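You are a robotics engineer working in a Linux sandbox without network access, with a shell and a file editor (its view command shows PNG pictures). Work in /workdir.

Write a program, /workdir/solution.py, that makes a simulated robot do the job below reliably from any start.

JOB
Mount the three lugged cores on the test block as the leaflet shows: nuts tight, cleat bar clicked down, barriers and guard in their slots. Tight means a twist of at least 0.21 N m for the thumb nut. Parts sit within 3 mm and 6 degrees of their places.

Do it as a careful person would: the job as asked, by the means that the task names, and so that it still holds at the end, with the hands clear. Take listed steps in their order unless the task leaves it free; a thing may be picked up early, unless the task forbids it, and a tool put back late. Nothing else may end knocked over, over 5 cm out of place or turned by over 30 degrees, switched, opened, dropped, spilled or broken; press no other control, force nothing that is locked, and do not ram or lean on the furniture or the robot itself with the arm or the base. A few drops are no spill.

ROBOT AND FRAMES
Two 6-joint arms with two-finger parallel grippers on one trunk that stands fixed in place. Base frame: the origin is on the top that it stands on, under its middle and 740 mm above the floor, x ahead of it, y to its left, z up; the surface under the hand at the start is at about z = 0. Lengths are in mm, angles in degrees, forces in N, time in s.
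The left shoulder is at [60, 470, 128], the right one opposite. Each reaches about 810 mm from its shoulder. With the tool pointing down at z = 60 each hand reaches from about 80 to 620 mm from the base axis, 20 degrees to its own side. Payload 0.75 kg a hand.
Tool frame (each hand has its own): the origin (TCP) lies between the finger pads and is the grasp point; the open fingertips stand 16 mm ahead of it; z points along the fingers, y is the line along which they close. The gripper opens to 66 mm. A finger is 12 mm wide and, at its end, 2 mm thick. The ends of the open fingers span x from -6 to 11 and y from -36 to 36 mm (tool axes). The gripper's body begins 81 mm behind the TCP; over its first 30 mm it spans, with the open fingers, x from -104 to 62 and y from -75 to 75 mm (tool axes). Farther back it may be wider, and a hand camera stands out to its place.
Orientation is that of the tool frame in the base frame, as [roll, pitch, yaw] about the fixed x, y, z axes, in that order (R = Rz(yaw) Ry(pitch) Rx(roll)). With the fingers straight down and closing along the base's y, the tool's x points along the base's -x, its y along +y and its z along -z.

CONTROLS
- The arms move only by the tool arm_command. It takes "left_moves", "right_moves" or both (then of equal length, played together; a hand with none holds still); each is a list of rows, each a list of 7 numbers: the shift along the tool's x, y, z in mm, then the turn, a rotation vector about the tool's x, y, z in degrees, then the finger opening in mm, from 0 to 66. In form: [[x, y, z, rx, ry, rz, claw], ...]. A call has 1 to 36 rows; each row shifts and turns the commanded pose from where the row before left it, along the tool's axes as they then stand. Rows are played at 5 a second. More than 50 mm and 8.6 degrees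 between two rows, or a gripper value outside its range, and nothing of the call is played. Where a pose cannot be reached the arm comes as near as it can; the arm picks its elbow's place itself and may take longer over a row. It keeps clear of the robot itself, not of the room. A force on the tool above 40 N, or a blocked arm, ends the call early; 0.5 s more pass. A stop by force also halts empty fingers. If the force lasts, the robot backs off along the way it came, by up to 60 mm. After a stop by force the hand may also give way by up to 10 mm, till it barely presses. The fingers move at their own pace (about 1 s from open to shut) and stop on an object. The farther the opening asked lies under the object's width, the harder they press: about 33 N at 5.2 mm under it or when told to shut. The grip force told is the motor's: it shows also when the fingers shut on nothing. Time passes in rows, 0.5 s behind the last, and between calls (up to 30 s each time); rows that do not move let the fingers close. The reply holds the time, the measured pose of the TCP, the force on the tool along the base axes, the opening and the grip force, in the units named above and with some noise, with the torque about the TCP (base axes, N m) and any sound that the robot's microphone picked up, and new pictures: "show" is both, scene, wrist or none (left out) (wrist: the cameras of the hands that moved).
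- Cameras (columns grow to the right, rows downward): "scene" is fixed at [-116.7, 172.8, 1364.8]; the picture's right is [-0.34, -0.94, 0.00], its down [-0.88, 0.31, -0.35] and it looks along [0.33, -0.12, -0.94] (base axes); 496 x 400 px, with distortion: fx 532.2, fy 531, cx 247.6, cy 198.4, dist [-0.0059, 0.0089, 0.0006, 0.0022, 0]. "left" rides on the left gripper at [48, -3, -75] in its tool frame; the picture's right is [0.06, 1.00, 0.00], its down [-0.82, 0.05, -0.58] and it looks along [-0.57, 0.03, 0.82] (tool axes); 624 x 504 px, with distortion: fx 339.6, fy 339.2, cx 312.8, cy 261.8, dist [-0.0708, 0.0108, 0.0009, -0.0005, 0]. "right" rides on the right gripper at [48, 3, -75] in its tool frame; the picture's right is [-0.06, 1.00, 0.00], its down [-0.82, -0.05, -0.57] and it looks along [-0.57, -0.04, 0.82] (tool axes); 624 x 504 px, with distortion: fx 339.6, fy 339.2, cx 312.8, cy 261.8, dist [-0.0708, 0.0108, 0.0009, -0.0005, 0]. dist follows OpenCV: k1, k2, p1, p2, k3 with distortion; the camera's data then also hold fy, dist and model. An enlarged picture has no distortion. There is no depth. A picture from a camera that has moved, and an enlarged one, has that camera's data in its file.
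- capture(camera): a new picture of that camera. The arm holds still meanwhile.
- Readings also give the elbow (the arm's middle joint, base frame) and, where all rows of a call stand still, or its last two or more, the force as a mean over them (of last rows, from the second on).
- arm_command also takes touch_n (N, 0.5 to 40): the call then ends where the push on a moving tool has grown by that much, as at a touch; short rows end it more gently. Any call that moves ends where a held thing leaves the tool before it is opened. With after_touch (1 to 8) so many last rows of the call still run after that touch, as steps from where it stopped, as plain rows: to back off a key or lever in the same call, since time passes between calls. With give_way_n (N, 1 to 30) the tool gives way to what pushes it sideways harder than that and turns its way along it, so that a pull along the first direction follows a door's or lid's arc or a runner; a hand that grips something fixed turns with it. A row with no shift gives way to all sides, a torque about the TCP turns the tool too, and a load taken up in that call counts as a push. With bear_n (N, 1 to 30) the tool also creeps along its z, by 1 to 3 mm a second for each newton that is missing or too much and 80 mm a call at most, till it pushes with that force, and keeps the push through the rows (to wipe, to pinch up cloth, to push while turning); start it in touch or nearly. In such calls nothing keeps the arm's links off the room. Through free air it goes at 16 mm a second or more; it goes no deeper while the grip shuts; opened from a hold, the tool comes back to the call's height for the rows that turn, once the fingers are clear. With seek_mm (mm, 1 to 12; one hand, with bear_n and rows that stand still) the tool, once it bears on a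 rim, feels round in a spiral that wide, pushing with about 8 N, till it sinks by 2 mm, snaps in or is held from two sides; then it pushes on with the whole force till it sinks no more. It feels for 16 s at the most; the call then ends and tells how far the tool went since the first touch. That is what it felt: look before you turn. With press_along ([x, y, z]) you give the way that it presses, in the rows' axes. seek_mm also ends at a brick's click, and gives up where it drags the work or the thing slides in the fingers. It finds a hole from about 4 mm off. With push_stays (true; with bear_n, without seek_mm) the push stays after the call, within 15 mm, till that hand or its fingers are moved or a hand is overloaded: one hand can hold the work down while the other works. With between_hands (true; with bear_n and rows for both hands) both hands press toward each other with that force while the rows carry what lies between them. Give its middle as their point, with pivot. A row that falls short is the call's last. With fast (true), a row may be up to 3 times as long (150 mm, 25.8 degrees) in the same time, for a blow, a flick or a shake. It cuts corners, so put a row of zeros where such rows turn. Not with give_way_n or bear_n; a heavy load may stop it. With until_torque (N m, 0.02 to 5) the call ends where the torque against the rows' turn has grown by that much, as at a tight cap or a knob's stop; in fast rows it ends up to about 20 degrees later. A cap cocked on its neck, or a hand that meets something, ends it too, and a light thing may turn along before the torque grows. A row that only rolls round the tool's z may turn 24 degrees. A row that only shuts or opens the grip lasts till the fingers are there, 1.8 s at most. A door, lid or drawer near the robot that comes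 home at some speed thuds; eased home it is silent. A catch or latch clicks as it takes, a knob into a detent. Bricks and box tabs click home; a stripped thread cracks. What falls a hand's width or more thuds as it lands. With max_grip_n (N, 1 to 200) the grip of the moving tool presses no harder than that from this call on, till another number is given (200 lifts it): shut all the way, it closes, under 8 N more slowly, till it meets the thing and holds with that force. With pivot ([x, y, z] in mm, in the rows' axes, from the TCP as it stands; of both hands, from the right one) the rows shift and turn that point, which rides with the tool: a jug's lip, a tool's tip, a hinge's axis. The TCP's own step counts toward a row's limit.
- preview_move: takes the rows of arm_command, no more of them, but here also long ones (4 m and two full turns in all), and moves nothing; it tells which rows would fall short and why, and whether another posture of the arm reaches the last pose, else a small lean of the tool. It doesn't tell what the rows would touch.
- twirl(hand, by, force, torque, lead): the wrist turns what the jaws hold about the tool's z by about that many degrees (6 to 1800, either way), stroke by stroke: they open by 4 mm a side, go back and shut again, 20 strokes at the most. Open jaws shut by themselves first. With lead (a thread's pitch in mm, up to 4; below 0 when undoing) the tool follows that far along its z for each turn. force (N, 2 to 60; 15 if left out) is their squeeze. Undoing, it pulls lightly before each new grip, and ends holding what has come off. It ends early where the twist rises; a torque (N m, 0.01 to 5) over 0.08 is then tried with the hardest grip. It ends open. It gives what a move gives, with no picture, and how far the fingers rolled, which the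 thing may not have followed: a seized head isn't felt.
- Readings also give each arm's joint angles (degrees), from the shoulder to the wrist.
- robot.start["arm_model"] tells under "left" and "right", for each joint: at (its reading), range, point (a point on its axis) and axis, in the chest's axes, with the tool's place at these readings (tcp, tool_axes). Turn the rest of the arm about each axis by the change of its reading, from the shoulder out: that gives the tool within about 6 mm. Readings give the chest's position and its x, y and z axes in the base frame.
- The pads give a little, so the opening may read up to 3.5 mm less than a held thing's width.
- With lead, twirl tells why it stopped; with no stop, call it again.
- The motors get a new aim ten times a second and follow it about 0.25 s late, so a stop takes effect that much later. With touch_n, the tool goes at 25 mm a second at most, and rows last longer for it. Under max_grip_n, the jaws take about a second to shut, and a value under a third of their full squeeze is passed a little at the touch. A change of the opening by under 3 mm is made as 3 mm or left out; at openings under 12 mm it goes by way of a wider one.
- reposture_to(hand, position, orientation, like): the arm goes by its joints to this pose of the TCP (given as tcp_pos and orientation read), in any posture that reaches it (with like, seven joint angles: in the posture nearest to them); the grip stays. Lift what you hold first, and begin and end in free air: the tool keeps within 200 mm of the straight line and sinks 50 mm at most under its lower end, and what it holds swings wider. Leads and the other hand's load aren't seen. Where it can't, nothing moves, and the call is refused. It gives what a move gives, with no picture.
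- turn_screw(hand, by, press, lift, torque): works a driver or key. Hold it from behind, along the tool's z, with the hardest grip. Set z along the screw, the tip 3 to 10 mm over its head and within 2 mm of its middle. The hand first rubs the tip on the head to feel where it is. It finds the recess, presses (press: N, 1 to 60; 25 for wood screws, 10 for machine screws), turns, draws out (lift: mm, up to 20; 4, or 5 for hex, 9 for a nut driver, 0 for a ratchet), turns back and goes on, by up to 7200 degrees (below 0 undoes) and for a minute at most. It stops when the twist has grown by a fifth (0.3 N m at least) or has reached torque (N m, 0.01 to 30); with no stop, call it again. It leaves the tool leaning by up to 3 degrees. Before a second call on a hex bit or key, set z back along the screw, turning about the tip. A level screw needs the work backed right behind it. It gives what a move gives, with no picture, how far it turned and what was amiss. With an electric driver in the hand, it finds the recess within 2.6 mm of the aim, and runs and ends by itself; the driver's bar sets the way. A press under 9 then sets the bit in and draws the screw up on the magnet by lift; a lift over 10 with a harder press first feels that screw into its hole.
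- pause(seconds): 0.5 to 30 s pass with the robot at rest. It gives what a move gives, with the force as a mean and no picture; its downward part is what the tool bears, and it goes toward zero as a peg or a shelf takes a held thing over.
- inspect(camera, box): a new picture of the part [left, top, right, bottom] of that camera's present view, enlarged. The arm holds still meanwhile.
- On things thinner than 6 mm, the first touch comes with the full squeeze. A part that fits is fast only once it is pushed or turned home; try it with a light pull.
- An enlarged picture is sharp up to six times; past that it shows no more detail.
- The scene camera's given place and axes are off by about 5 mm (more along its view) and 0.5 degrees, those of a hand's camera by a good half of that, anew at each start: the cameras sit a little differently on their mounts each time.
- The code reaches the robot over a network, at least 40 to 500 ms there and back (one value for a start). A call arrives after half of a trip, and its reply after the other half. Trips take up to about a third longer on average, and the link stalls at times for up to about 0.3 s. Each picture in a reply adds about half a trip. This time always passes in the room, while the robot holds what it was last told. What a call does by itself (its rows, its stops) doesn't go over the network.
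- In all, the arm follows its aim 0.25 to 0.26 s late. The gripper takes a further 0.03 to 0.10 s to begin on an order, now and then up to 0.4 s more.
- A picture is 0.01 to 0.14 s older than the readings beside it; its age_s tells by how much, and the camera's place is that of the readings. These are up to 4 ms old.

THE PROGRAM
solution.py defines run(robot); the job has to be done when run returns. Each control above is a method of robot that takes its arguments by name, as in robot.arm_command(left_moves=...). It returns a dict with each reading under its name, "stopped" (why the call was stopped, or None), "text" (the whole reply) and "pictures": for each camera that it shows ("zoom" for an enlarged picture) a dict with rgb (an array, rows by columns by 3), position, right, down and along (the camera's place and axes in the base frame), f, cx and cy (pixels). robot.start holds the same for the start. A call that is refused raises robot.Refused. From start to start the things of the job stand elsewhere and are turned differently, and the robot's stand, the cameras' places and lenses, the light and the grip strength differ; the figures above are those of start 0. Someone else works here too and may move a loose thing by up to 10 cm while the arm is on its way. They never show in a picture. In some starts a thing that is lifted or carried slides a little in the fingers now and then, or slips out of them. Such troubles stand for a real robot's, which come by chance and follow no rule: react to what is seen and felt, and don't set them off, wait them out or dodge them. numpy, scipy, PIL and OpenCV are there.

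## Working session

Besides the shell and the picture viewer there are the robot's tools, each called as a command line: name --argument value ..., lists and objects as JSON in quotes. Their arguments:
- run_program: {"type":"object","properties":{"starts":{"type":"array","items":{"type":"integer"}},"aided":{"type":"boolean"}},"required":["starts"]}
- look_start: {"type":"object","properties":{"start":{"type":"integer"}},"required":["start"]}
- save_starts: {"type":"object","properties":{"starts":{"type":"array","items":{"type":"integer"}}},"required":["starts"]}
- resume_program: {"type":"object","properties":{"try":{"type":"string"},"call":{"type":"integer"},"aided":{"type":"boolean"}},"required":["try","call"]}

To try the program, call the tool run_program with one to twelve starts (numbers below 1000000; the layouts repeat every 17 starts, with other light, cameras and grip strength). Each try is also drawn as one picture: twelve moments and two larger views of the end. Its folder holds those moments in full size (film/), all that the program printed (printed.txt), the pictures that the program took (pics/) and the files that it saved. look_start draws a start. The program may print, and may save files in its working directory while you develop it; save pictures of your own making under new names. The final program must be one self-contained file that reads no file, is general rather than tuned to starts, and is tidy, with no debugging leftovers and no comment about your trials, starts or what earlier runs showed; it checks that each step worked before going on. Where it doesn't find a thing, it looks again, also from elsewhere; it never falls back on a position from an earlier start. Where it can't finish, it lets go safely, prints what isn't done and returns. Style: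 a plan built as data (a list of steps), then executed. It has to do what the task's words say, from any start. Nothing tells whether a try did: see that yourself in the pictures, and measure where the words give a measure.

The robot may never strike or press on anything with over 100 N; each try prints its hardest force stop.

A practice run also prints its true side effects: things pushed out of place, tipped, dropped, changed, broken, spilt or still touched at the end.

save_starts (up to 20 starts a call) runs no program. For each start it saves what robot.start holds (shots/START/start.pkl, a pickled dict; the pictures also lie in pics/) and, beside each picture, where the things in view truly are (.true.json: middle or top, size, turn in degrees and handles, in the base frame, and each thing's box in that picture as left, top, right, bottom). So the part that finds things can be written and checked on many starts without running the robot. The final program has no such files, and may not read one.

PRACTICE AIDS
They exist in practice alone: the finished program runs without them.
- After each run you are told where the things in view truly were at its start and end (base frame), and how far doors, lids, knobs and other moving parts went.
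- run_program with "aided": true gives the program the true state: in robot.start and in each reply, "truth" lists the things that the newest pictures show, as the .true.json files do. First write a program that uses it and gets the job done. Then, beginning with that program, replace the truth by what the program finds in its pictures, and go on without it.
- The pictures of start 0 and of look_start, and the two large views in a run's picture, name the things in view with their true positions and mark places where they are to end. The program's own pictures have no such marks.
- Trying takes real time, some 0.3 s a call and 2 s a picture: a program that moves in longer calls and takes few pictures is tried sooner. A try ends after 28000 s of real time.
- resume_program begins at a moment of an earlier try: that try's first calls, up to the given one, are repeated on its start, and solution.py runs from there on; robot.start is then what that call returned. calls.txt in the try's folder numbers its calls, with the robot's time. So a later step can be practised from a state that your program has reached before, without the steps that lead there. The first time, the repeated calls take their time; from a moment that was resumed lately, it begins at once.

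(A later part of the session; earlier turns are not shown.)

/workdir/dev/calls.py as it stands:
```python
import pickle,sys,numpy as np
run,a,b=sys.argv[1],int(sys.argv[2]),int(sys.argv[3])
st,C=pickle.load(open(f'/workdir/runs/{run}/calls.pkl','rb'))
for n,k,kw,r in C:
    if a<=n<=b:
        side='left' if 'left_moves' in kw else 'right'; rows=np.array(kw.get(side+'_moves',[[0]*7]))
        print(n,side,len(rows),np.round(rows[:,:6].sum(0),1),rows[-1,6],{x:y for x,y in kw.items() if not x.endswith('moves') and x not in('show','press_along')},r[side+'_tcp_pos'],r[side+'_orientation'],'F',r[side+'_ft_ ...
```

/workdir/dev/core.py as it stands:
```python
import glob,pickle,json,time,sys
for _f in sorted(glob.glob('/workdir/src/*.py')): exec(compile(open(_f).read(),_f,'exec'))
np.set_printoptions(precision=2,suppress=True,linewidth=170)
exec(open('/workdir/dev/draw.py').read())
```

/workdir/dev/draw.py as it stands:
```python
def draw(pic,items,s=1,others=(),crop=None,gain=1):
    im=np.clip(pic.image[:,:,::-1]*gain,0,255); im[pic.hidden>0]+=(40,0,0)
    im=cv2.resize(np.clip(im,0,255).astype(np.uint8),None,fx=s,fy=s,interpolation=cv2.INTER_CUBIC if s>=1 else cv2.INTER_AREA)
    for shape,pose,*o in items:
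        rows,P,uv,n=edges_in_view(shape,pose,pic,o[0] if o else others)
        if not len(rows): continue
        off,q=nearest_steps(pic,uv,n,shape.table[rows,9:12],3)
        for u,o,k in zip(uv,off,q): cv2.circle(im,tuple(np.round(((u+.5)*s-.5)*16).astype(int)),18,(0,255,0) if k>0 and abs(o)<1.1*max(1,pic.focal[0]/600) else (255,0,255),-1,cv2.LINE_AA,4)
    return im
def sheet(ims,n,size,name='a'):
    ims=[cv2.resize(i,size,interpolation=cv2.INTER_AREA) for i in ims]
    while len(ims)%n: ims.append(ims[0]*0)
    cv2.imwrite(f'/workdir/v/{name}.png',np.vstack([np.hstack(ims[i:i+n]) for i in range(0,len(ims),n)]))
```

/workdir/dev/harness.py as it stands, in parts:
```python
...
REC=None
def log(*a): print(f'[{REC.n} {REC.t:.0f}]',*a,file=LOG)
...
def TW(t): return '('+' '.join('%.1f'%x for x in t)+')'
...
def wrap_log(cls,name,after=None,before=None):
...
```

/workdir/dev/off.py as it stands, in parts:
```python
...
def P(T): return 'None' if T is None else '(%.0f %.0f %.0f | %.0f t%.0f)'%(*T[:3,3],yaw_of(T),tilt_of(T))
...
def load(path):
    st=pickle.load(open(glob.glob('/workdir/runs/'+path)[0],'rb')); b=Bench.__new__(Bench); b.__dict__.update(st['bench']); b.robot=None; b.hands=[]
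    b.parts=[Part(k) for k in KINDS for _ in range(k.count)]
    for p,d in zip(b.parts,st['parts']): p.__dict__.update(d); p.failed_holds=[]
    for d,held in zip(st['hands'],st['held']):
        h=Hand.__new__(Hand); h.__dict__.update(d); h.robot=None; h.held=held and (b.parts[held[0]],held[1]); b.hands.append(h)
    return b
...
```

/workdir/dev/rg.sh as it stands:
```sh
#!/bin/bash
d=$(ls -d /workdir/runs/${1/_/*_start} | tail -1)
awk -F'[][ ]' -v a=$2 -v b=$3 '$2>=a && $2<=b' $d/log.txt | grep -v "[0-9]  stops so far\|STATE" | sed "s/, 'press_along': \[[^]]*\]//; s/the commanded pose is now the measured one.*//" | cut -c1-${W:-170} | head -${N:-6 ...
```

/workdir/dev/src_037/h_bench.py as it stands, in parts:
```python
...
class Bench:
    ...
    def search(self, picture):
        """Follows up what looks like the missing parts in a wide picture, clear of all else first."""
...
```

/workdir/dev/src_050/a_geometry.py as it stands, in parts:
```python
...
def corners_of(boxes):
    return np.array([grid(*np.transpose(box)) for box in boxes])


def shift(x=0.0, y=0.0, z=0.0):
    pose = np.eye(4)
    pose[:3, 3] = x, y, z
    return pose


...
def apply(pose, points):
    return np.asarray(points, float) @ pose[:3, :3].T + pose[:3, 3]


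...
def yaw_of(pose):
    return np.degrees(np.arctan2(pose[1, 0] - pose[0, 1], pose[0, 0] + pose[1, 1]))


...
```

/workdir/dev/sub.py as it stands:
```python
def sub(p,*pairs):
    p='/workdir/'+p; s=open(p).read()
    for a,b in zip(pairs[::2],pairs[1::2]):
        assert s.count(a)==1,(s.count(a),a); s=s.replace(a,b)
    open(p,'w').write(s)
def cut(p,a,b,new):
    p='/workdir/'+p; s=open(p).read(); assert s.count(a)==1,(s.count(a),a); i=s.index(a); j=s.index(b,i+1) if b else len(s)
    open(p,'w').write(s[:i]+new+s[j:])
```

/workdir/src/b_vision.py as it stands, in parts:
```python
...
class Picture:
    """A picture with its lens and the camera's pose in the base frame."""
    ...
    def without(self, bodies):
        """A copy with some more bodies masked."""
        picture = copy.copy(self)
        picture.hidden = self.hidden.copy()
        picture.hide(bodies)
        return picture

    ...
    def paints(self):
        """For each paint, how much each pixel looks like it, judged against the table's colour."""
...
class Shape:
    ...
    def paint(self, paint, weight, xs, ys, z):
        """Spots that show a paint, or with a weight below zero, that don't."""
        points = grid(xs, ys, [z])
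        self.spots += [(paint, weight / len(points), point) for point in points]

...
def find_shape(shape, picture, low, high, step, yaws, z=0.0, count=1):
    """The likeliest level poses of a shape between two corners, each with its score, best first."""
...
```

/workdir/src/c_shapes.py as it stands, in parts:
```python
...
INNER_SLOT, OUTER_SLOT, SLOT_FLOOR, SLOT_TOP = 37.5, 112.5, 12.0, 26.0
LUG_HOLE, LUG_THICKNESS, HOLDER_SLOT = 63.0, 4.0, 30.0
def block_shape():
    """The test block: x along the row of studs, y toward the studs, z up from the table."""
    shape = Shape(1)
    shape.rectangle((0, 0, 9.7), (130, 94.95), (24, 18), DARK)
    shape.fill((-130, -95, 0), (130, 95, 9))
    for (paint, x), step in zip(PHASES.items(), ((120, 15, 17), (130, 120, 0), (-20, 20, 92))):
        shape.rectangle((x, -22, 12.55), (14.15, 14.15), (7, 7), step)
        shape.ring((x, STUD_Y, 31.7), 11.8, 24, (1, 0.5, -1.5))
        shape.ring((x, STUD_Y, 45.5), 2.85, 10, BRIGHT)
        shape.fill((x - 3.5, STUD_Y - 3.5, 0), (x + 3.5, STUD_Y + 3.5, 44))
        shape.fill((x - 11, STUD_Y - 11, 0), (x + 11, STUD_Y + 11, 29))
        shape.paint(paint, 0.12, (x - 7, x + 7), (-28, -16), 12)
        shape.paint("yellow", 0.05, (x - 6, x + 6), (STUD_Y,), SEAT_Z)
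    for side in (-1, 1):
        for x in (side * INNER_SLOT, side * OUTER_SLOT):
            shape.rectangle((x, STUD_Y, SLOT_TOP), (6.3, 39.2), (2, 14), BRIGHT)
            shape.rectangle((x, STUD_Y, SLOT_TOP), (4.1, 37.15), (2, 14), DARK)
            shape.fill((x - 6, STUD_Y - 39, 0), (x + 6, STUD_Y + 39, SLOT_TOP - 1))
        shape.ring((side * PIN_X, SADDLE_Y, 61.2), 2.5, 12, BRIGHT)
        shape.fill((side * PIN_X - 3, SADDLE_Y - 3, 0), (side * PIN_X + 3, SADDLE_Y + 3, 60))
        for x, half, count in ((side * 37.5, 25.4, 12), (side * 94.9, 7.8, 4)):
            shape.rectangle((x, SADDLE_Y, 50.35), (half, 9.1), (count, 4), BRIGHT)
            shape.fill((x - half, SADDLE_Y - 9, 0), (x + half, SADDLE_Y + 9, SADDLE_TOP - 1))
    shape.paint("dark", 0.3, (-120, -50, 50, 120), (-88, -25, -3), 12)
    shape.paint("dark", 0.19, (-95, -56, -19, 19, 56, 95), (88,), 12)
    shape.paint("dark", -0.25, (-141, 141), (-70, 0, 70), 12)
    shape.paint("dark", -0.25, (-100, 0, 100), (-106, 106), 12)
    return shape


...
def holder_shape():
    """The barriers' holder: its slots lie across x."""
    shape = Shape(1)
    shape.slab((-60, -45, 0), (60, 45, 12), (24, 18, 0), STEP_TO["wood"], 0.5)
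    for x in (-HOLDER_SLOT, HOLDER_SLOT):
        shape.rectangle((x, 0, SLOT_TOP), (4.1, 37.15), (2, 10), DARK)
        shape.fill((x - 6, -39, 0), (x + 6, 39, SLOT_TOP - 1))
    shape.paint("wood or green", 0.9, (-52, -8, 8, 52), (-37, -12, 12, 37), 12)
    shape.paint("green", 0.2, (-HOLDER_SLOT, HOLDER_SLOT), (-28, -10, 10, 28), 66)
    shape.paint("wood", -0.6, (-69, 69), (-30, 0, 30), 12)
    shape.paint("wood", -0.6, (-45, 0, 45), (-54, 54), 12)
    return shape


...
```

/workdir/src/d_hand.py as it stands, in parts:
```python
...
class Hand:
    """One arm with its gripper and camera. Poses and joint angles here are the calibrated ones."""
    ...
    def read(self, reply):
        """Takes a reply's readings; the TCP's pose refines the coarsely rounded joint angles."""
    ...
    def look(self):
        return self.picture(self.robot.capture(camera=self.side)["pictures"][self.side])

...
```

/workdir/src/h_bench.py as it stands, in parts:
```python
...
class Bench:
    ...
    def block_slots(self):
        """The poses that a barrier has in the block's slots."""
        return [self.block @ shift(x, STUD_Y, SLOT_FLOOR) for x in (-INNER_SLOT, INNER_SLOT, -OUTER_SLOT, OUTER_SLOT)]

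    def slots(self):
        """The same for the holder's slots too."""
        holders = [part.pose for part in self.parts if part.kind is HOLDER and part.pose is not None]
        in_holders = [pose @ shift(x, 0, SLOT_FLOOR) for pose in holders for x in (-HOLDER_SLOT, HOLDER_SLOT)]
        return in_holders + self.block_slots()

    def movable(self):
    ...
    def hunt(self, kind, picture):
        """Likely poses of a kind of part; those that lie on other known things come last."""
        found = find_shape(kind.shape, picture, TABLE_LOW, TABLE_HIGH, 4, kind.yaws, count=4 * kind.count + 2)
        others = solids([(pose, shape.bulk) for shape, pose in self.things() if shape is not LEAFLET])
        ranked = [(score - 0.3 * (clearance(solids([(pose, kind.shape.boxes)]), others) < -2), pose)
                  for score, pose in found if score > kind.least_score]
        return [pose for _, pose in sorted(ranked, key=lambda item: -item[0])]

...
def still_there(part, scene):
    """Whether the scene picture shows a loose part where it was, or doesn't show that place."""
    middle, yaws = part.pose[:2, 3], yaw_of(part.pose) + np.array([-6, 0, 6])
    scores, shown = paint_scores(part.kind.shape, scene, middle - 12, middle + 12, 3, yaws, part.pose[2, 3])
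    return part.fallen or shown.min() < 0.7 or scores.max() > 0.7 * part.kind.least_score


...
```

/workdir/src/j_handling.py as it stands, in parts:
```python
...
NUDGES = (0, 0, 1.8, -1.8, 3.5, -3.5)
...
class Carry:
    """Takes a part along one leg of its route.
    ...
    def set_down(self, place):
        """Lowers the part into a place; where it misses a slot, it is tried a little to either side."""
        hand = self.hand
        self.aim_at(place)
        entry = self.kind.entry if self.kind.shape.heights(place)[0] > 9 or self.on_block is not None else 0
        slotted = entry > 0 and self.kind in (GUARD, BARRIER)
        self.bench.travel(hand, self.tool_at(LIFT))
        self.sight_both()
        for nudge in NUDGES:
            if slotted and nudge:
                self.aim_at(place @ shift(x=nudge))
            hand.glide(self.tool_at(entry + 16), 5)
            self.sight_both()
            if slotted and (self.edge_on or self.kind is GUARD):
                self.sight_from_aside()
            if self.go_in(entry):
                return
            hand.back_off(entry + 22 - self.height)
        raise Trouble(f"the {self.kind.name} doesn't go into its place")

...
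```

```bash
cd /workdir && python3 dev/calls.py 059_start2015 186 194 | cut -c1-200; python3 dev/calls.py 059_start2015 266 275 | cut -c1-200; cd dev; python3 show.py 059_2015 187 194 267 275 n=2 s=2 crop=150,60,470,320
```

```text
186 left 3 [ 2.8 -0.   6.9  0.2  0.   0. ] 0.0 {} [292.6, -87.7, 78.8] [-176.2, 20.7, 178.7] F [7.9, -24.1, -0.4] T [0.14, -0.08, -0.05] w 17.1 
188 left 5 [ 0.6  4.9 16.9 -1.5  0.4  0.2] 0.0 {} [292.9, -87.5, 79.8] [-176.1, 20.8, 179.1] F [-2.6, 3.7, 0.8] T [0.04, -0.06, 0.16] w 17.1 
189 left 5 [ 0.4 -0.2  1.3  0.   0.   0. ] 0.0 {} [291.0, -88.9, 79.0] [-176.0, 20.8, 178.8] F [-0.6, -3.0, 3.7] T [0.12, 0.0, 0.03] w 17.1 
190 left 5 [-1.2  0.7  0.4  0.   0.   0. ] 0.0 {} [293.7, -88.1, 78.2] [-175.9, 20.8, 179.1] F [0.1, -3.6, 3.4] T [0.12, 0.0, 0.1] w 17.1 
191 left 5 [ 4.2  1.  10.7  0.   0.   0. ] 0.0 {} [293.9, -88.8, 68.8] [-175.8, 20.8, 178.7] F [-0.9, -2.5, 5.2] T [0.15, -0.01, 0.0] w 16.9 
192 left 6 [ 5.4  1.3 13.6  0.   0.   0. ] 0.0 {} [292.3, -88.9, 60.8] [-175.3, 21.0, 179.0] F [0.8, -10.1, 13.0] T [0.44, 0.37, 0.07] w 16.9 
193 left 3 [1.5 0.3 3.7 0.  0.  0. ] 0.0 {} [292.2, -88.9, 60.8] [-175.2, 21.1, 179.0] F [-0.5, -8.1, 14.7] T [0.49, 0.36, 0.09] w 16.9 
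266 left 3 [ 3.   0.1  8.   0.2  0.2 -0.2] 0.0 {} [296.3, -88.1, 79.9] [-176.9, 15.3, 178.5] F [6.9, -20.2, -1.2] T [0.06, -0.1, -0.06] w 16.9 
268 left 5 [-0.2  5.5 17.2 -1.6  0.6  0.3] 0.0 {} [294.4, -86.8, 78.5] [-177.4, 14.8, 178.7] F [-3.9, 12.3, -0.3] T [-0.02, 0.11, 0.12] w 16.9 
269 left 5 [-1.3 -0.7  0.5  0.   0.   0. ] 0.0 {} [296.3, -88.6, 80.6] [-177.1, 15.1, 178.8] F [-3.7, 8.2, 0.7] T [-0.04, -0.04, 0.12] w 16.9 
270 left 5 [-0.2  0.3  0.2  0.   0.   0. ] 0.0 {} [296.1, -88.0, 76.9] [-177.3, 15.0, 178.6] F [-1.1, 2.6, -0.2] T [-0.1, -0.04, 0.06] w 16.9 
271 left 4 [1.9 0.3 7.  0.  0.  0. ] 0.0 {} [297.2, -88.3, 71.8] [-177.3, 15.0, 178.5] F [2.1, -7.4, 2.3] T [0.11, 0.06, 0.02] w 16.9 
272 left 3 [0.7 0.1 2.7 0.  0.  0. ] 0.0 {} [297.0, -88.6, 68.6] [-177.3, 15.0, 178.4] F [3.0, -13.7, 5.5] T [0.2, -0.08, 0.03] w 17.1 
273 left 5 [ 3.   0.6 11.   0.   0.   0. ] 0.0 {} [296.3, -89.0, 61.1] [-177.4, 15.0, 178.3] F [1.8, -10.2, 8.7] T [0.32, 0.05, 0.02] w 17.1 
274 left 3 [1.1 0.3 3.9 0.  0.  0. ] 0.0 {} [296.1, -89.0, 61.1] [-177.0, 15.1, 178.4] F [2.2, -12.1, 12.8] T [0.44, 0.32, 0.02] w 16.9 
```

View /workdir/v/a.png

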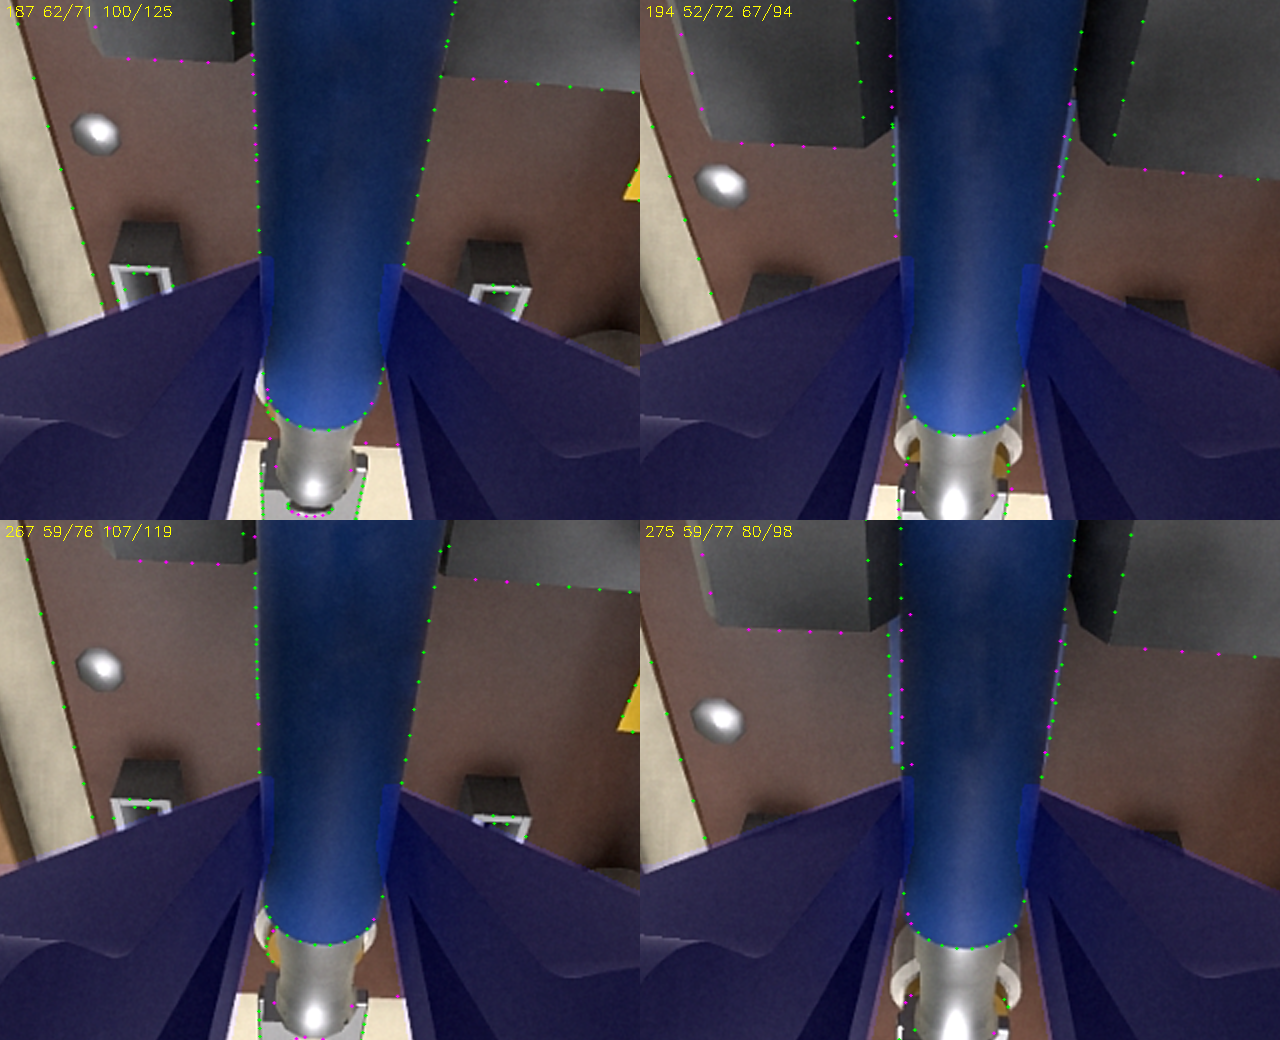

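```bash
cd /workdir && cat > dev/goins.py <<'EOF'
import glob,re,collections,sys
import numpy as np
rows=[]
for f in sorted(glob.glob('/workdir/runs/*/log.txt')):
    r=f.split('/')[-2]
    if int(r[:3])<int(sys.argv[1]): continue
    cur=None
    for l in open(f):
        m=re.match(r'\[(\d+) \d+\] (.*)',l)
        if not m: continue
        b=m[2]
        if b.startswith('PICK'):
            cur=None if 'RELAY' in b else dict(run=r[:3]+'_'+r[9:],n=int(m[1]),kind=re.match(r'PICK (.*?) (left|right)',b)[1].split()[-1],hand=re.search('left|right',b)[0],grasp=re.search(r'grasp (\(.*?\))',b)[1],cost=re.search(r'cost (\S+ \S+)',b)[1],k=0)
        elif cur and 'settled' in b: cur['el']=int(re.search(r'el (\d+)',b)[1])
        elif cur and 'GO_IN' in b:
            if cur['k']==0: rows.append({**cur,'ok':'True' in b,'off':re.search(r'\(.*?\)',b)[0]})
            cur['k']+=1
for k in ('core','nut','bar','barrier','guard'):
    rs=[r for r in rows if r['kind']==k]
    print(k,len(rs),'missed',sum(not r['ok'] for r in rs),[(lo,sum(not r['ok'] for r in rs if lo<=r['el']<hi),sum(1 for r in rs if lo<=r['el']<hi)) for lo,hi in ((0,45),(45,60),(60,75),(75,100),(100,125),(125,180))])
    for r in rs:
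        if not r['ok'] and k in sys.argv[2:]: print('   ',r['run'],r['n'],r['hand'],r['el'],r['grasp'],r['cost'],r['off'])
EOF
python3 dev/goins.py 43 core nut
```

```text
core 160 missed 6 [(0, 3, 21), (45, 0, 22), (60, 0, 30), (75, 1, 50), (100, 2, 37), (125, 0, 0)]
    058_230 103 left 89 (0.0 -0.6 20.3 -123.1 123.1 8.6) 0.2 0.3 (0.5 1.0 6.5 6.5 -0.7 -0.5)
    058_232 336 left 118 (-0.0 -4.3 20.2 -112.2 112.2 26.9) 1.6 2.0 (-0.3 3.6 7.6 7.6 -0.4 0.1)
    059_2015 168 left 43 (-0.0 -2.9 20.4 -116.4 116.4 20.5) 0.4 2.6 (1.0 -2.4 8.4 6.2 -1.2 0.1)
    059_2015 249 left 33 (0.0 -1.8 20.4 -119.8 119.8 14.7) 0.3 2.8 (0.7 1.0 6.3 6.9 0.6 -0.1)
    059_2015 311 left 43 (-0.0 -2.9 20.4 -116.4 116.4 20.5) 0.9 3.1 (1.1 1.0 6.3 -1.3 -1.0 -0.3)
    059_2017 60 left 116 (-0.0 -2.9 20.4 -116.4 116.4 20.5) 1.6 1.0 (0.4 1.7 6.4 6.3 -0.9 0.2)
nut 147 missed 4 [(0, 0, 1), (45, 2, 41), (60, 0, 36), (75, 1, 51), (100, 0, 16), (125, 1, 2)]
    043_44 377 right 82 (-7.2 0.0 20.4 0.0 134.0 0.0) 1.8 1.1 (17.3 -1.1 -0.2 0.8 7.1 -0.3)
    047_107 398 right 52 (4.7 0.0 22.0 -0.0 -160.0 -0.0) 0.5 1.1 (-0.2 -0.0 2.4 -0.4 4.2 0.3)
    049_116 191 left 128 (-5.3 0.0 21.7 0.0 146.0 0.0) 1.4 1.0 (3.0 -0.6 3.5 0.1 -0.6 -0.4)
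    059_2010 309 right 54 (-0.5 0.0 23.0 0.0 172.0 0.0) 0.2 0.6 (0.3 0.2 0.9 -0.8 4.2 0.1)
bar 48 missed 1 [(0, 0, 0), (45, 1, 8), (60, 0, 24), (75, 0, 5), (100, 0, 11), (125, 0, 0)]
barrier 91 missed 0 [(0, 0, 11), (45, 0, 35), (60, 0, 9), (75, 0, 25), (100, 0, 11), (125, 0, 0)]
guard 53 missed 5 [(0, 0, 0), (45, 2, 18), (60, 2, 19), (75, 1, 8), (100, 0, 3), (125, 0, 5)]
```

```bash
cd /workdir && grep STATE runs/059_start2015/log.txt | head -4; cat > solution.py <<'EOF'
exec(open('/workdir/dev/harness.py').read())
PLAN=PLAN[:3]
def _t(c):
    ts=REC.truth or []; ts=ts.get('things',[]) if isinstance(ts,dict) else ts
    ts=[t for t in ts if 'core' in t['name']]; m=apply(c.pose,c.kind.middle)
    if ts:
        t=min(ts,key=lambda t:np.linalg.norm(np.array(t['centre'])-m)); log('   TRUE',{k:v for k,v in t.items() if k not in('box','name','size')},'believed-place',TW(m-apply(c.place,c.kind.middle)),'believed',TW(m),'%.1f'%yaw_of(c.pose))
wrap_log(Carry,'sight_both',lambda r,c: _t(c))
_gi=Carry.go_in
_sink=Hand.sink
def sink(self,mm):
    r=_sink(self,mm)
    if self.held and CUR and CUR[0].on_block is not None: self.look(); log('  after sink %.1f'%mm); _t(CUR[0])
    return r
Hand.sink=sink
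CUR=[]
wrap_log(Carry,'set_down',before=lambda c,p: (CUR.clear(),CUR.append(c)))
_r=run
def run(robot): _r(robot,'059_start2015/state_2.pkl')
EOF
```

```text
[30 91] STATE 0
[111 266] STATE 1
[142 316] STATE 2
[358 694] STATE 3
```

resume_program --try "059_start2015" --call 142 --aided true

```text
start 2015: the program ran to its end; ended at 435 s after 63 calls; force stops 0; side effects: none; picture: runs/060_start2015/film.png
truly, at the start (base frame, mm): lugged core middle [502.0, -45.0, 9.0], turned -14.0 degrees; lugged core middle [132.0, 189.0, 9.0], turned -92.0 degrees; lugged core middle [168.0, 303.0, 9.0], turned -106.0 degrees; phase barrier middle [367.0, -182.0, 42.0], turned -92.0 degrees; phase barrier middle [364.0, -242.0, 42.0], turned -92.0 degrees; terminal guard middle [491.0, 401.0, 47.0], turned -109.0 degrees; thumb nut middle [169.0, 1.0, 9.0], turned 164.0 degrees; thumb nut middle [269.0, -226.0, 9.0], turned -24.0 degrees; thumb nut middle [43.0, -243.0, 9.0], turned -2.0 degrees; cleat bar middle [469.0, -293.0, 12.0], turned 77.0 degrees; slotted plywood holder middle [365.0, -212.0, 13.0], turned -92.0 degrees; leaflet middle [650.0, 20.0, 133.0], turned -90.0 degrees
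truly, at the end (base frame, mm): lugged core middle [307.0, 1.0, 41.0], turned -90.0 degrees; lugged core middle [308.0, -75.0, 41.0], turned -90.0 degrees; lugged core middle [308.0, 75.0, 41.0], turned -90.0 degrees; phase barrier middle [367.0, -182.0, 42.0], turned -92.0 degrees; phase barrier middle [364.0, -242.0, 42.0], turned -92.0 degrees; terminal guard middle [428.0, 413.0, 47.0], turned -111.0 degrees; thumb nut middle [169.0, 1.0, 9.0], turned 164.0 degrees; thumb nut middle [269.0, -226.0, 9.0], turned -24.0 degrees; thumb nut middle [43.0, -243.0, 9.0], turned -2.0 degrees; cleat bar middle [469.0, -293.0, 12.0], turned 77.0 degrees; slotted plywood holder middle [365.0, -212.0, 13.0], turned -92.0 degrees; leaflet middle [650.0, 20.0, 133.0], turned -90.0 degrees
```

```bash
cd /workdir && grep -E "TRUE|GO_IN|PICK|settled|after sink|spot" runs/060_start2015/log.txt | cut -c1-200 | tail -28; grep -h "spot guard\|guard is no" runs/059_start2015/log.txt | cut -c1-150
```

```text
[144 322] PICK blue core left grasp (0.0 3.6 18.9 119.8 -119.8 14.7) cost 0.3 0.3 open 40 40 (123.4 187.7 0.0 | -91.8 t0.0) -> (170.0 240.0 0.0 | -150.0 t0.0) RELAY
[151 350]  settled 2 el 127 (0.4 -0.6 -0.4) (-0.1 -0.4 -0.1)
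[159 361]    TRUE {'centre': [178.0, 242.0, 63.0], 'yaw': -151.0, 'tilt': 0, 'foot_top_z': [53.0, 72.0]} believed-place (-1.7 2.2 54.5) believed (168.3 242.2 62.0) -150.0
[161 364]    TRUE {'centre': [180.0, 242.0, 23.0], 'yaw': -151.0, 'tilt': 0, 'foot_top_z': [14.0, 32.0]} believed-place (0.2 1.7 14.6) believed (170.2 241.7 22.1) -150.0
[163 365]    TRUE {'centre': [180.0, 241.0, 15.0], 'yaw': -150.0, 'tilt': 1, 'foot_top_z': [5.0, 25.0]} believed-place (0.4 0.7 6.5) believed (170.4 240.7 14.0) -149.6
[166 367]    TRUE {'centre': [180.0, 241.0, 9.0], 'yaw': -150.0, 'tilt': 0, 'foot_top_z': [0.0, 18.0]} believed-place (0.4 0.1 0.6) believed (170.4 240.1 8.1) -149.6
[166 367]  GO_IN True (-0.4 0.1 0.6 -0.2 -0.1 0.4) F [1.2, 1.1, 9.5]
[168 372] PICK blue core left grasp (-0.0 -2.9 20.4 -116.4 116.4 20.5) cost 0.4 2.6 open 40 40 (170.4 240.1 0.0 | -149.6 t0.0) -> (302.1 -73.0 32.0 | -89.4 t0.0) 
[175 394]  settled 2 el 151 (-0.1 -0.7 0.9) (0.1 -0.1 0.4)
[183 410]    TRUE {'centre': [312.0, -74.0, 96.0], 'yaw': -90.0, 'tilt': 0, 'foot_top_z': [87.0, 105.0]} believed-place (4.9 1.3 55.7) believed (306.2 -71.8 95.3) -89.1
[185 412]    TRUE {'centre': [307.0, -74.0, 72.0], 'yaw': -90.0, 'tilt': 0, 'foot_top_z': [63.0, 81.0]} believed-place (-0.6 1.0 31.6) believed (300.6 -72.4 71.1) -89.4
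[187 413]    TRUE {'centre': [305.0, -75.0, 63.0], 'yaw': -90.0, 'tilt': 1, 'foot_top_z': [53.0, 73.0]} believed-place (-2.3 0.0 22.7) believed (298.8 -73.1 62.2) -89.5
[194 424]  settled 7 el 41 (-0.2 -0.2 0.4) (-0.6 -0.1 0.3)
[196 426]   after sink 9.8
[196 426]    TRUE {'centre': [307.0, -75.0, 52.0], 'yaw': -91.0, 'tilt': 1, 'foot_top_z': [43.0, 61.0]} believed-place (-0.5 0.1 11.2) believed (300.6 -73.0 50.6) -89.9
[198 427]   after sink 10.2
[198 427]    TRUE {'centre': [307.0, -75.0, 41.0], 'yaw': -90.0, 'tilt': 0, 'foot_top_z': [32.0, 50.0]} believed-place (-0.0 0.4 0.5) believed (301.1 -72.8 40.0) -89.8
[200 428]   after sink 1.0
[200 428]    TRUE {'centre': [308.0, -75.0, 41.0], 'yaw': -90.0, 'tilt': 0, 'foot_top_z': [32.0, 50.0]} believed-place (0.1 0.2 0.5) believed (301.2 -73.0 40.0) -89.8
[201 428]    TRUE {'centre': [308.0, -75.0, 41.0], 'yaw': -90.0, 'tilt': 0, 'foot_top_z': [32.0, 50.0]} believed-place (0.2 0.0 0.5) believed (301.2 -73.0 40.0) -89.8
[201 428]  GO_IN True (-0.1 0.3 0.5 0.2 0.5 -0.5) F [4.1, -15.0, 6.1]
[34 102] spot guard (493.3 412.0 0.0 | 70.0 t0.0) -> None [(0, 128), (34, 135), (35, 133), (33, 134), (0, 132), (34, 135)]
[76 207] spot guard (416.0 416.0 0.0 | 70.0 t0.0) -> (416.2 416.7 -1.0 | 69.9 t0.1) [(128, 128), (128, 128), (73, 126), (89, 127), (128, 128), (128, 1
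```

```bash
cd /workdir && W=170 N=70 dev/rg.sh 059_2011 677 752 | cut -c1-165; grep -E "spot|STEP" runs/059_start2011/log.txt | awk -F'[][ ]' '$2<215' | cut -c1-110 | awk '{print $1,$4,$5,$6,$7,($0~/None/?"None":"ok")}' | tr '\n' ';' | cut -c1-2500
```

```text
[677 1688]  CHECK cleat bar (-0.0 0.1 0.1 -0.0 -0.0 -0.2) 91 124
[677 1688] STEP barrier between red and yellow
[679 1693] PICK barrier left grasp (0.0 4.6 48.1 119.8 -119.8 14.7) cost 2.7 1.7 open 26 12 (261.8 -72.5 11.2 | 102.6 t0.5) -> (325.6 187.0 12.0 | -90.2 t0.0) 
[681 1700]  part (0.7 -0.7 0.6 -0.1 -0.5 -0.0) 46 58
[683 1701]  part (-2.4 0.1 0.0 0.1 1.8 -0.2) 57 57
[689 1711]  settled 5 el 29 (0.7 0.1 0.8) (0.5 -0.1 -0.0)
[691 1715]  lowered 1.7 True F [3.7, -12.8, 2.8]
[693 1719] TROUBLE in pick_up : the left arm can't reach that far
[695 1721]    block  57 57 part off (-1.4 1.6 60.7 0.3 0.3 -0.0)
[697 1723]    block  57 57 part off (2.0 0.0 23.2 0.0 -0.7 -0.0)
[700 1733]  ASIDE bias (0.0 1.5 -0.4 -0.1 -0.0 -0.0) 48 50 barrier (220.6 -19.6 34.0 -0.9 -0.7 -167.2) 48 50 pic 699
[702 1734]    block  48 50 part off (0.6 0.6 20.0 0.1 -0.2 0.0)
[704 1738]  settled 2 el 34 (-0.4 -0.4 -1.3) (0.2 -0.1 -0.1)
[707 1742]  lowered 0.9 True F [2.9, -11.6, 5.1]
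[708 1742]    block  48 50 part off (0.7 -0.1 0.4 0.1 -0.5 -0.3)
[708 1742]  GO_IN True (0.7 -0.1 0.4 0.1 -0.5 -0.3) F [2.9, -11.6, 5.1]
[710 1746] STEP barrier between red and yellow
[712 1752] PICK barrier left grasp (0.0 0.4 49.6 -116.4 116.4 20.5) cost 3.5 1.8 open 26 12 (261.7 -71.9 11.6 | -77.7 t0.8) -> (325.6 187.0 12.0 | -90.2 t0.0) 
[714 1759]  part (-0.4 2.0 0.1 -0.0 -0.1 -0.1) 48 54
[716 1760]  part (0.1 0.4 -0.2 0.1 0.5 0.2) 50 51
[720 1767]  settled 3 el 35 (-0.5 -0.4 0.3) (-0.0 -0.3 0.3)
[722 1771]  lowered 4.4 True F [0.5, -3.3, 4.6]
[728 1783]    block (-0.1 0.1 0.3 0.0 0.0 -0.1) 166 179 part off (-0.5 -0.4 54.4 -0.1 -0.3 0.2)
[730 1785]    block (-0.2 0.0 0.2 0.1 0.2 0.0) 146 180 part off (0.6 -0.1 30.5 0.1 0.0 -0.3)
[733 1795]  ASIDE bias (0.0 -0.2 -6.3 1.1 -0.0 -0.0) 45 55 block (0.4 -0.2 -0.7 -0.0 -0.0 0.1) 163 172 pic 732
[735 1796]    block (-0.1 -0.2 0.0 0.1 0.1 0.0) 144 180 part off (0.0 -1.0 20.5 -0.0 0.3 -0.4)
[743 1810]  settled 8 el 114 (-0.6 -0.0 -0.6) (-0.1 0.3 -0.1)
[746 1814]  lowered 3.4 True F [-1.2, -0.9, 15.8]
[747 1814]    block (-0.2 0.3 -0.0 0.0 0.2 0.1) 132 163 part off (1.3 -0.0 2.9 0.2 -0.5 -0.1)
[747 1814]  GO_IN True (1.3 -0.0 2.9 0.2 -0.5 -0.1) F [-1.2, -0.9, 15.8]
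[751 1820]  CHECK barrier (-0.0 0.1 2.5 0.4 0.5 -0.0) 45 48
[751 1820] STEP barrier between yellow and blue
[30 red core on its ok;[34 guard (476.0 570.7 0.0 ok;[37 holder (181.3 -677.3 0.0 None;[39 holder (184.0 -656.0 0.0 None;[41 holder (204.0 -684.0 0.0 None;[43 holder (212.0 -644.0 0.0 None;[45 holder (224.0 -620.0 0.0 None;[47 holder (186.7 -628.0 0.0 None;[50 barrier (325.6 187.0 12.0 None;[52 barrier (325.4 112.0 12.0 None;[54 barrier (325.9 262.0 12.0 None;[56 barrier (325.1 37.0 12.0 None;[58 cleat bar (454.7 146.7 ok;[60 yellow core (317.3 348.0 ok;[63 thumb nut (112.0 -93.3 ok;[65 thumb nut (182.7 -144.0 ok;[67 thumb nut (294.7 -205.3 ok;[73 holder (300.0 -549.3 0.0 None;[75 holder (324.0 -556.0 0.0 None;[77 holder (305.3 -576.0 0.0 None;[79 holder (328.0 -578.7 0.0 None;[81 holder (300.0 -606.7 0.0 None;[83 holder (356.0 -576.0 0.0 None;[86 barrier (325.6 187.0 12.0 None;[88 barrier (325.4 112.0 12.0 None;[90 barrier (325.9 262.0 12.0 None;[92 barrier (325.1 37.0 12.0 None;[96 barrier (325.6 187.0 12.0 None;[98 barrier (325.4 112.0 12.0 None;[100 barrier (325.9 262.0 12.0 None;[102 barrier (325.1 37.0 12.0 None;[104 red core (212.0 520.0 ok;[106 blue core (256.0 420.0 ok;[110 holder (336.0 114.7 0.0 None;[112 holder (320.0 236.0 0.0 None;[114 holder (356.0 234.7 0.0 None;[116 holder (348.0 160.0 0.0 None;[118 holder (349.3 205.3 0.0 None;[120 barrier (325.6 187.0 12.0 None;[122 barrier (325.4 112.0 12.0 None;[124 barrier (325.9 262.0 12.0 None;[126 barrier (325.1 37.0 12.0 None;[130 holder (309.3 233.3 0.0 None;[132 holder (277.3 252.0 0.0 None;[134 holder (328.0 112.0 0.0 None;[136 holder (272.0 184.0 0.0 None;[138 holder (320.0 156.0 0.0 None;[140 holder (320.0 201.3 0.0 None;[142 barrier (325.6 187.0 12.0 None;[144 barrier (325.4 112.0 12.0 None;[146 barrier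 (325.9 262.0 12.0 None;[148 barrier (325.1 37.0 12.0 None;[152 holder (285.3 236.0 0.0 None;[154 holder (244.0 233.3 0.0 None;[156 holder (285.3 160.0 0.0 None;[158 holder (249.3 136.0 0.0 None;[160 holder (284.0 133.3 0.0 None;[162 holder (272.0 80.0 0.0 None;[164 barrier (325.6 187.0 12.0 None;[166 barrier (325.4 112.0 12.0 None;[168 barrier (325.9 262.0 12.0 None;[170 barrier (325.1 37.0 12.0 None;[175 holder (272.0 -100.0 0.0 ok;[177 barrier (274.8 -131.2 11.6 ok;[179 barrier (261.8 -72.7 11.4 ok;[212 yellow core on its ok;
```

```bash
cd /workdir/dev && ls ../runs/059_start2011/p/s* | head -3 && cat > sc1.py <<'EOF'
from off import *
ims=[]
for f in sys.argv[1:]:
    im,d,block,leaf,tr=pickle.load(open('/workdir/runs/'+f,'rb')); p=Picture.__new__(Picture); p.__dict__.update(d); p.image=im.astype(np.float32); p.__dict__.pop('paints',None)
    print([(round(s,2),P(T)) for s,T in find_shape(HOLDER.shape,p,TABLE_LOW,TABLE_HIGH,4,HOLDER.yaws,count=12)])
    a=im[...,::-1].copy(); a[p.hidden>0]//=2
    w=np.dstack([p.paints['dark'],p.paints['green'],p.paints['wood']]); ims+= [cv2.resize(a,None,fx=1.5,fy=1.5),cv2.resize((w*255).astype(np.uint8),None,fx=1.5,fy=1.5)]
cv2.imwrite('/workdir/v/a.png',np.vstack([np.hstack(ims[i:i+2]) for i in range(0,len(ims),2)]))
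EOF
python3 sc1.py 059_start2011/p/s32.pkl
```

```text
../runs/059_start2011/p/s214.pkl
../runs/059_start2011/p/s252.pkl
../runs/059_start2011/p/s286.pkl
[(1.03, '(181 -677 0 | 0 t0)'), (1.03, '(184 -656 0 | 0 t0)'), (1.03, '(204 -684 0 | 0 t0)'), (1.03, '(212 -644 0 | 0 t0)'), (1.03, '(224 -620 0 | 0 t0)'), (1.03, '(232 -677 0 | 0 t0)'), (1.03, '(240 -652 0 | 0 t0)'), (1.03, '(248 -624 0 | 0 t0)'), (1.03, '(260 -684 0 | 0 t0)'), (1.03, '(276 -633 0 | 0 t0)'), (1.03, '(276 -608 0 | 0 t0)'), (1.03, '(187 -628 0 | 1 t0)')]
```

View /workdir/v/a.png

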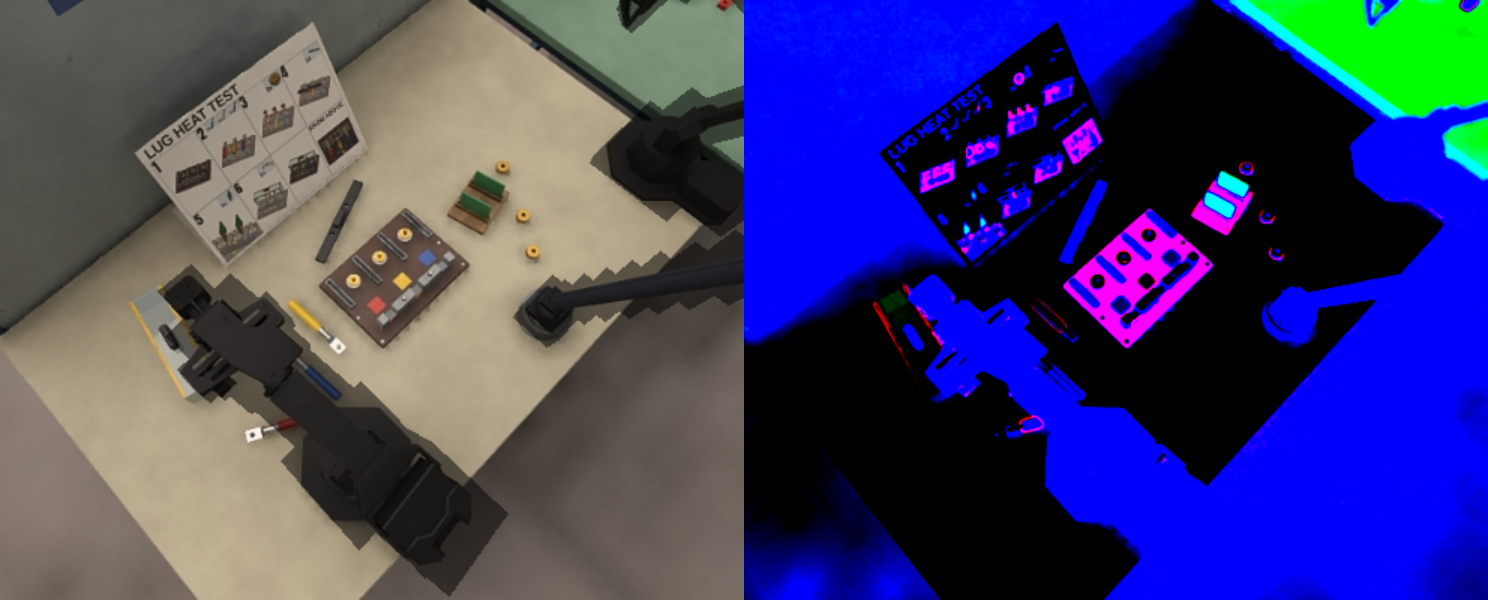

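```bash
cd /workdir && python3 - <<'EOF'
exec(open('/workdir/dev/sub.py').read())
cut('src/c_shapes.py','''    shape.paint("wood or green", 0.9''','''    return shape''','''    for paint, inside, around in (("wood", 0.3, -0.45), ("wood or green", 0.6, -0.25)):
        shape.paint(paint, inside, (-52, -8, 8, 52), (-37, -12, 12, 37), 12)
        shape.paint(paint, around, (-69, 69), (-30, 0, 30), 12)
        shape.paint(paint, around, (-45, 0, 45), (-54, 54), 12)
    shape.paint("green", 0.2, (-HOLDER_SLOT, HOLDER_SLOT), (-28, -10, 10, 28), 66)
''')
sub('src/h_bench.py','''        """The same for the holder's slots too."""
        holders = [part.pose for part in self.parts if part.kind is HOLDER and part.pose is not None]
        in_holders = [pose @ shift(x, 0, SLOT_FLOOR) for pose in holders for x in (-HOLDER_SLOT, HOLDER_SLOT)]
        return in_holders + self.block_slots()
''','''        """The same for the holder's slots, and once the work has begun, for all slots."""
        holders = [part.pose for part in self.parts if part.kind is HOLDER and part.pose is not None]
        in_holders = [pose @ shift(x, 0, SLOT_FLOOR) for pose in holders for x in (-HOLDER_SLOT, HOLDER_SLOT)]
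        return in_holders + (self.block_slots() if self.surveyed else [])
''','''        found = find_shape(kind.shape, picture, TABLE_LOW, TABLE_HIGH, 4, kind.yaws, count=4 * kind.count + 2)
''','''        if kind is HOLDER:
            picture = picture.without(apply(self.block, corners_of(BLOCK.bulk)))
        found = find_shape(kind.shape, picture, TABLE_LOW, TABLE_HIGH, 4, kind.yaws, count=4 * kind.count + 2)
''')
sub('src/j_handling.py','''        for nudge in NUDGES:
''','''        for misses, nudge in enumerate(NUDGES):
''','''            if slotted and (self.edge_on or self.kind is GUARD):
''','''            if slotted and (self.edge_on or self.kind is GUARD) or misses and entry > 5:
''')
EOF
cat > dev/sc2.py <<'EOF'
from off import *
import os,re
res=[]
for d in sorted(glob.glob('/workdir/runs/0*')):
    if int(d.split('/')[-1][:3])<43 or not os.path.exists(d+'/state_1.pkl') or not os.path.exists(d+'/state_0.pkl'): continue
    try: b=load(d.split('/')[-1]+'/state_1.pkl')
    except Exception as e: continue
    part=[p for p in b.parts if p.kind is HOLDER][0]
    if part.pose is None: continue
    fs=sorted(glob.glob(d+'/p/s*.pkl'),key=lambda f:int(re.findall(r'\d+',f)[-1]))
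    im,dd,block,leaf,tr=pickle.load(open(fs[1],'rb')); p=Picture.__new__(Picture); p.__dict__.update(dd); p.image=im.astype(np.float32); p.__dict__.pop('paints',None)
    ok=still_there(part,p)
    if leaf is not None: p=p.without(apply(leaf,corners_of(LEAFLET.bulk)))
    p=p.without(apply(b.block,corners_of(BLOCK.bulk)))
    c=find_shape(HOLDER.shape,p,TABLE_LOW,TABLE_HIGH,4,HOLDER.yaws,count=6)
    t=[(i,s,gap(T,part.pose)[0]) for i,(s,T) in enumerate(c) if gap(T,part.pose)[0]<30]
    f=max([s for s,T in c if gap(T,part.pose)[0]>60],default=0)
    res.append((round(t[0][1],2) if t else 0,t[0][0] if t else -1,round(f,2),round(t[0][2]) if t else -1,bool(ok),d[-13:]))
print(len(res)); print(*sorted(res)[:7],sep='\n'); print(*sorted(res,key=lambda r:-r[2])[:5],sep='\n'); print(max(r[3] for r in res),sum(not r[4] for r in res))
EOF
cd dev && timeout 550 python3 sc2.py
```

```text
51
(0, -1, 0.88, -1, True, '/058_start232')
(0.32, 0, 0, 21, True, '/047_start102')
(0.54, 1, 0, 14, True, 's/043_start44')
(0.55, 1, 0.37, 14, True, 's/046_start44')
(0.67, 0, 0.48, 7, True, '/051_start206')
(0.71, 0, 0, 11, True, 's/046_start61')
(0.75, 0, 0.58, 6, True, '/051_start205')
(0, -1, 0.88, -1, True, '/058_start232')
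(0.75, 0, 0.58, 6, True, '/051_start205')
(0.9, 0, 0.57, 4, True, '059_start2017')
(0.93, 0, 0.55, 7, True, '/048_start112')
(0.97, 0, 0.55, 4, True, '/049_start113')
21 0
```

```bash
cd /workdir && cat > solution.py <<'EOF'
exec(open('/workdir/dev/harness.py').read())
PLAN=PLAN[:3]
SG=[1]
def _b(r,c):
    if c.leg.last and 'core' in c.kind.name: SG[0]*=-1; c.bias=shift(y=3.5*SG[0]); log('BIASED',SG[0])
wrap_log(Carry,'pick_up',_b)
EOF
cd dev && python3 -c "from off import *; print('ok')"
```

```text
ok
```

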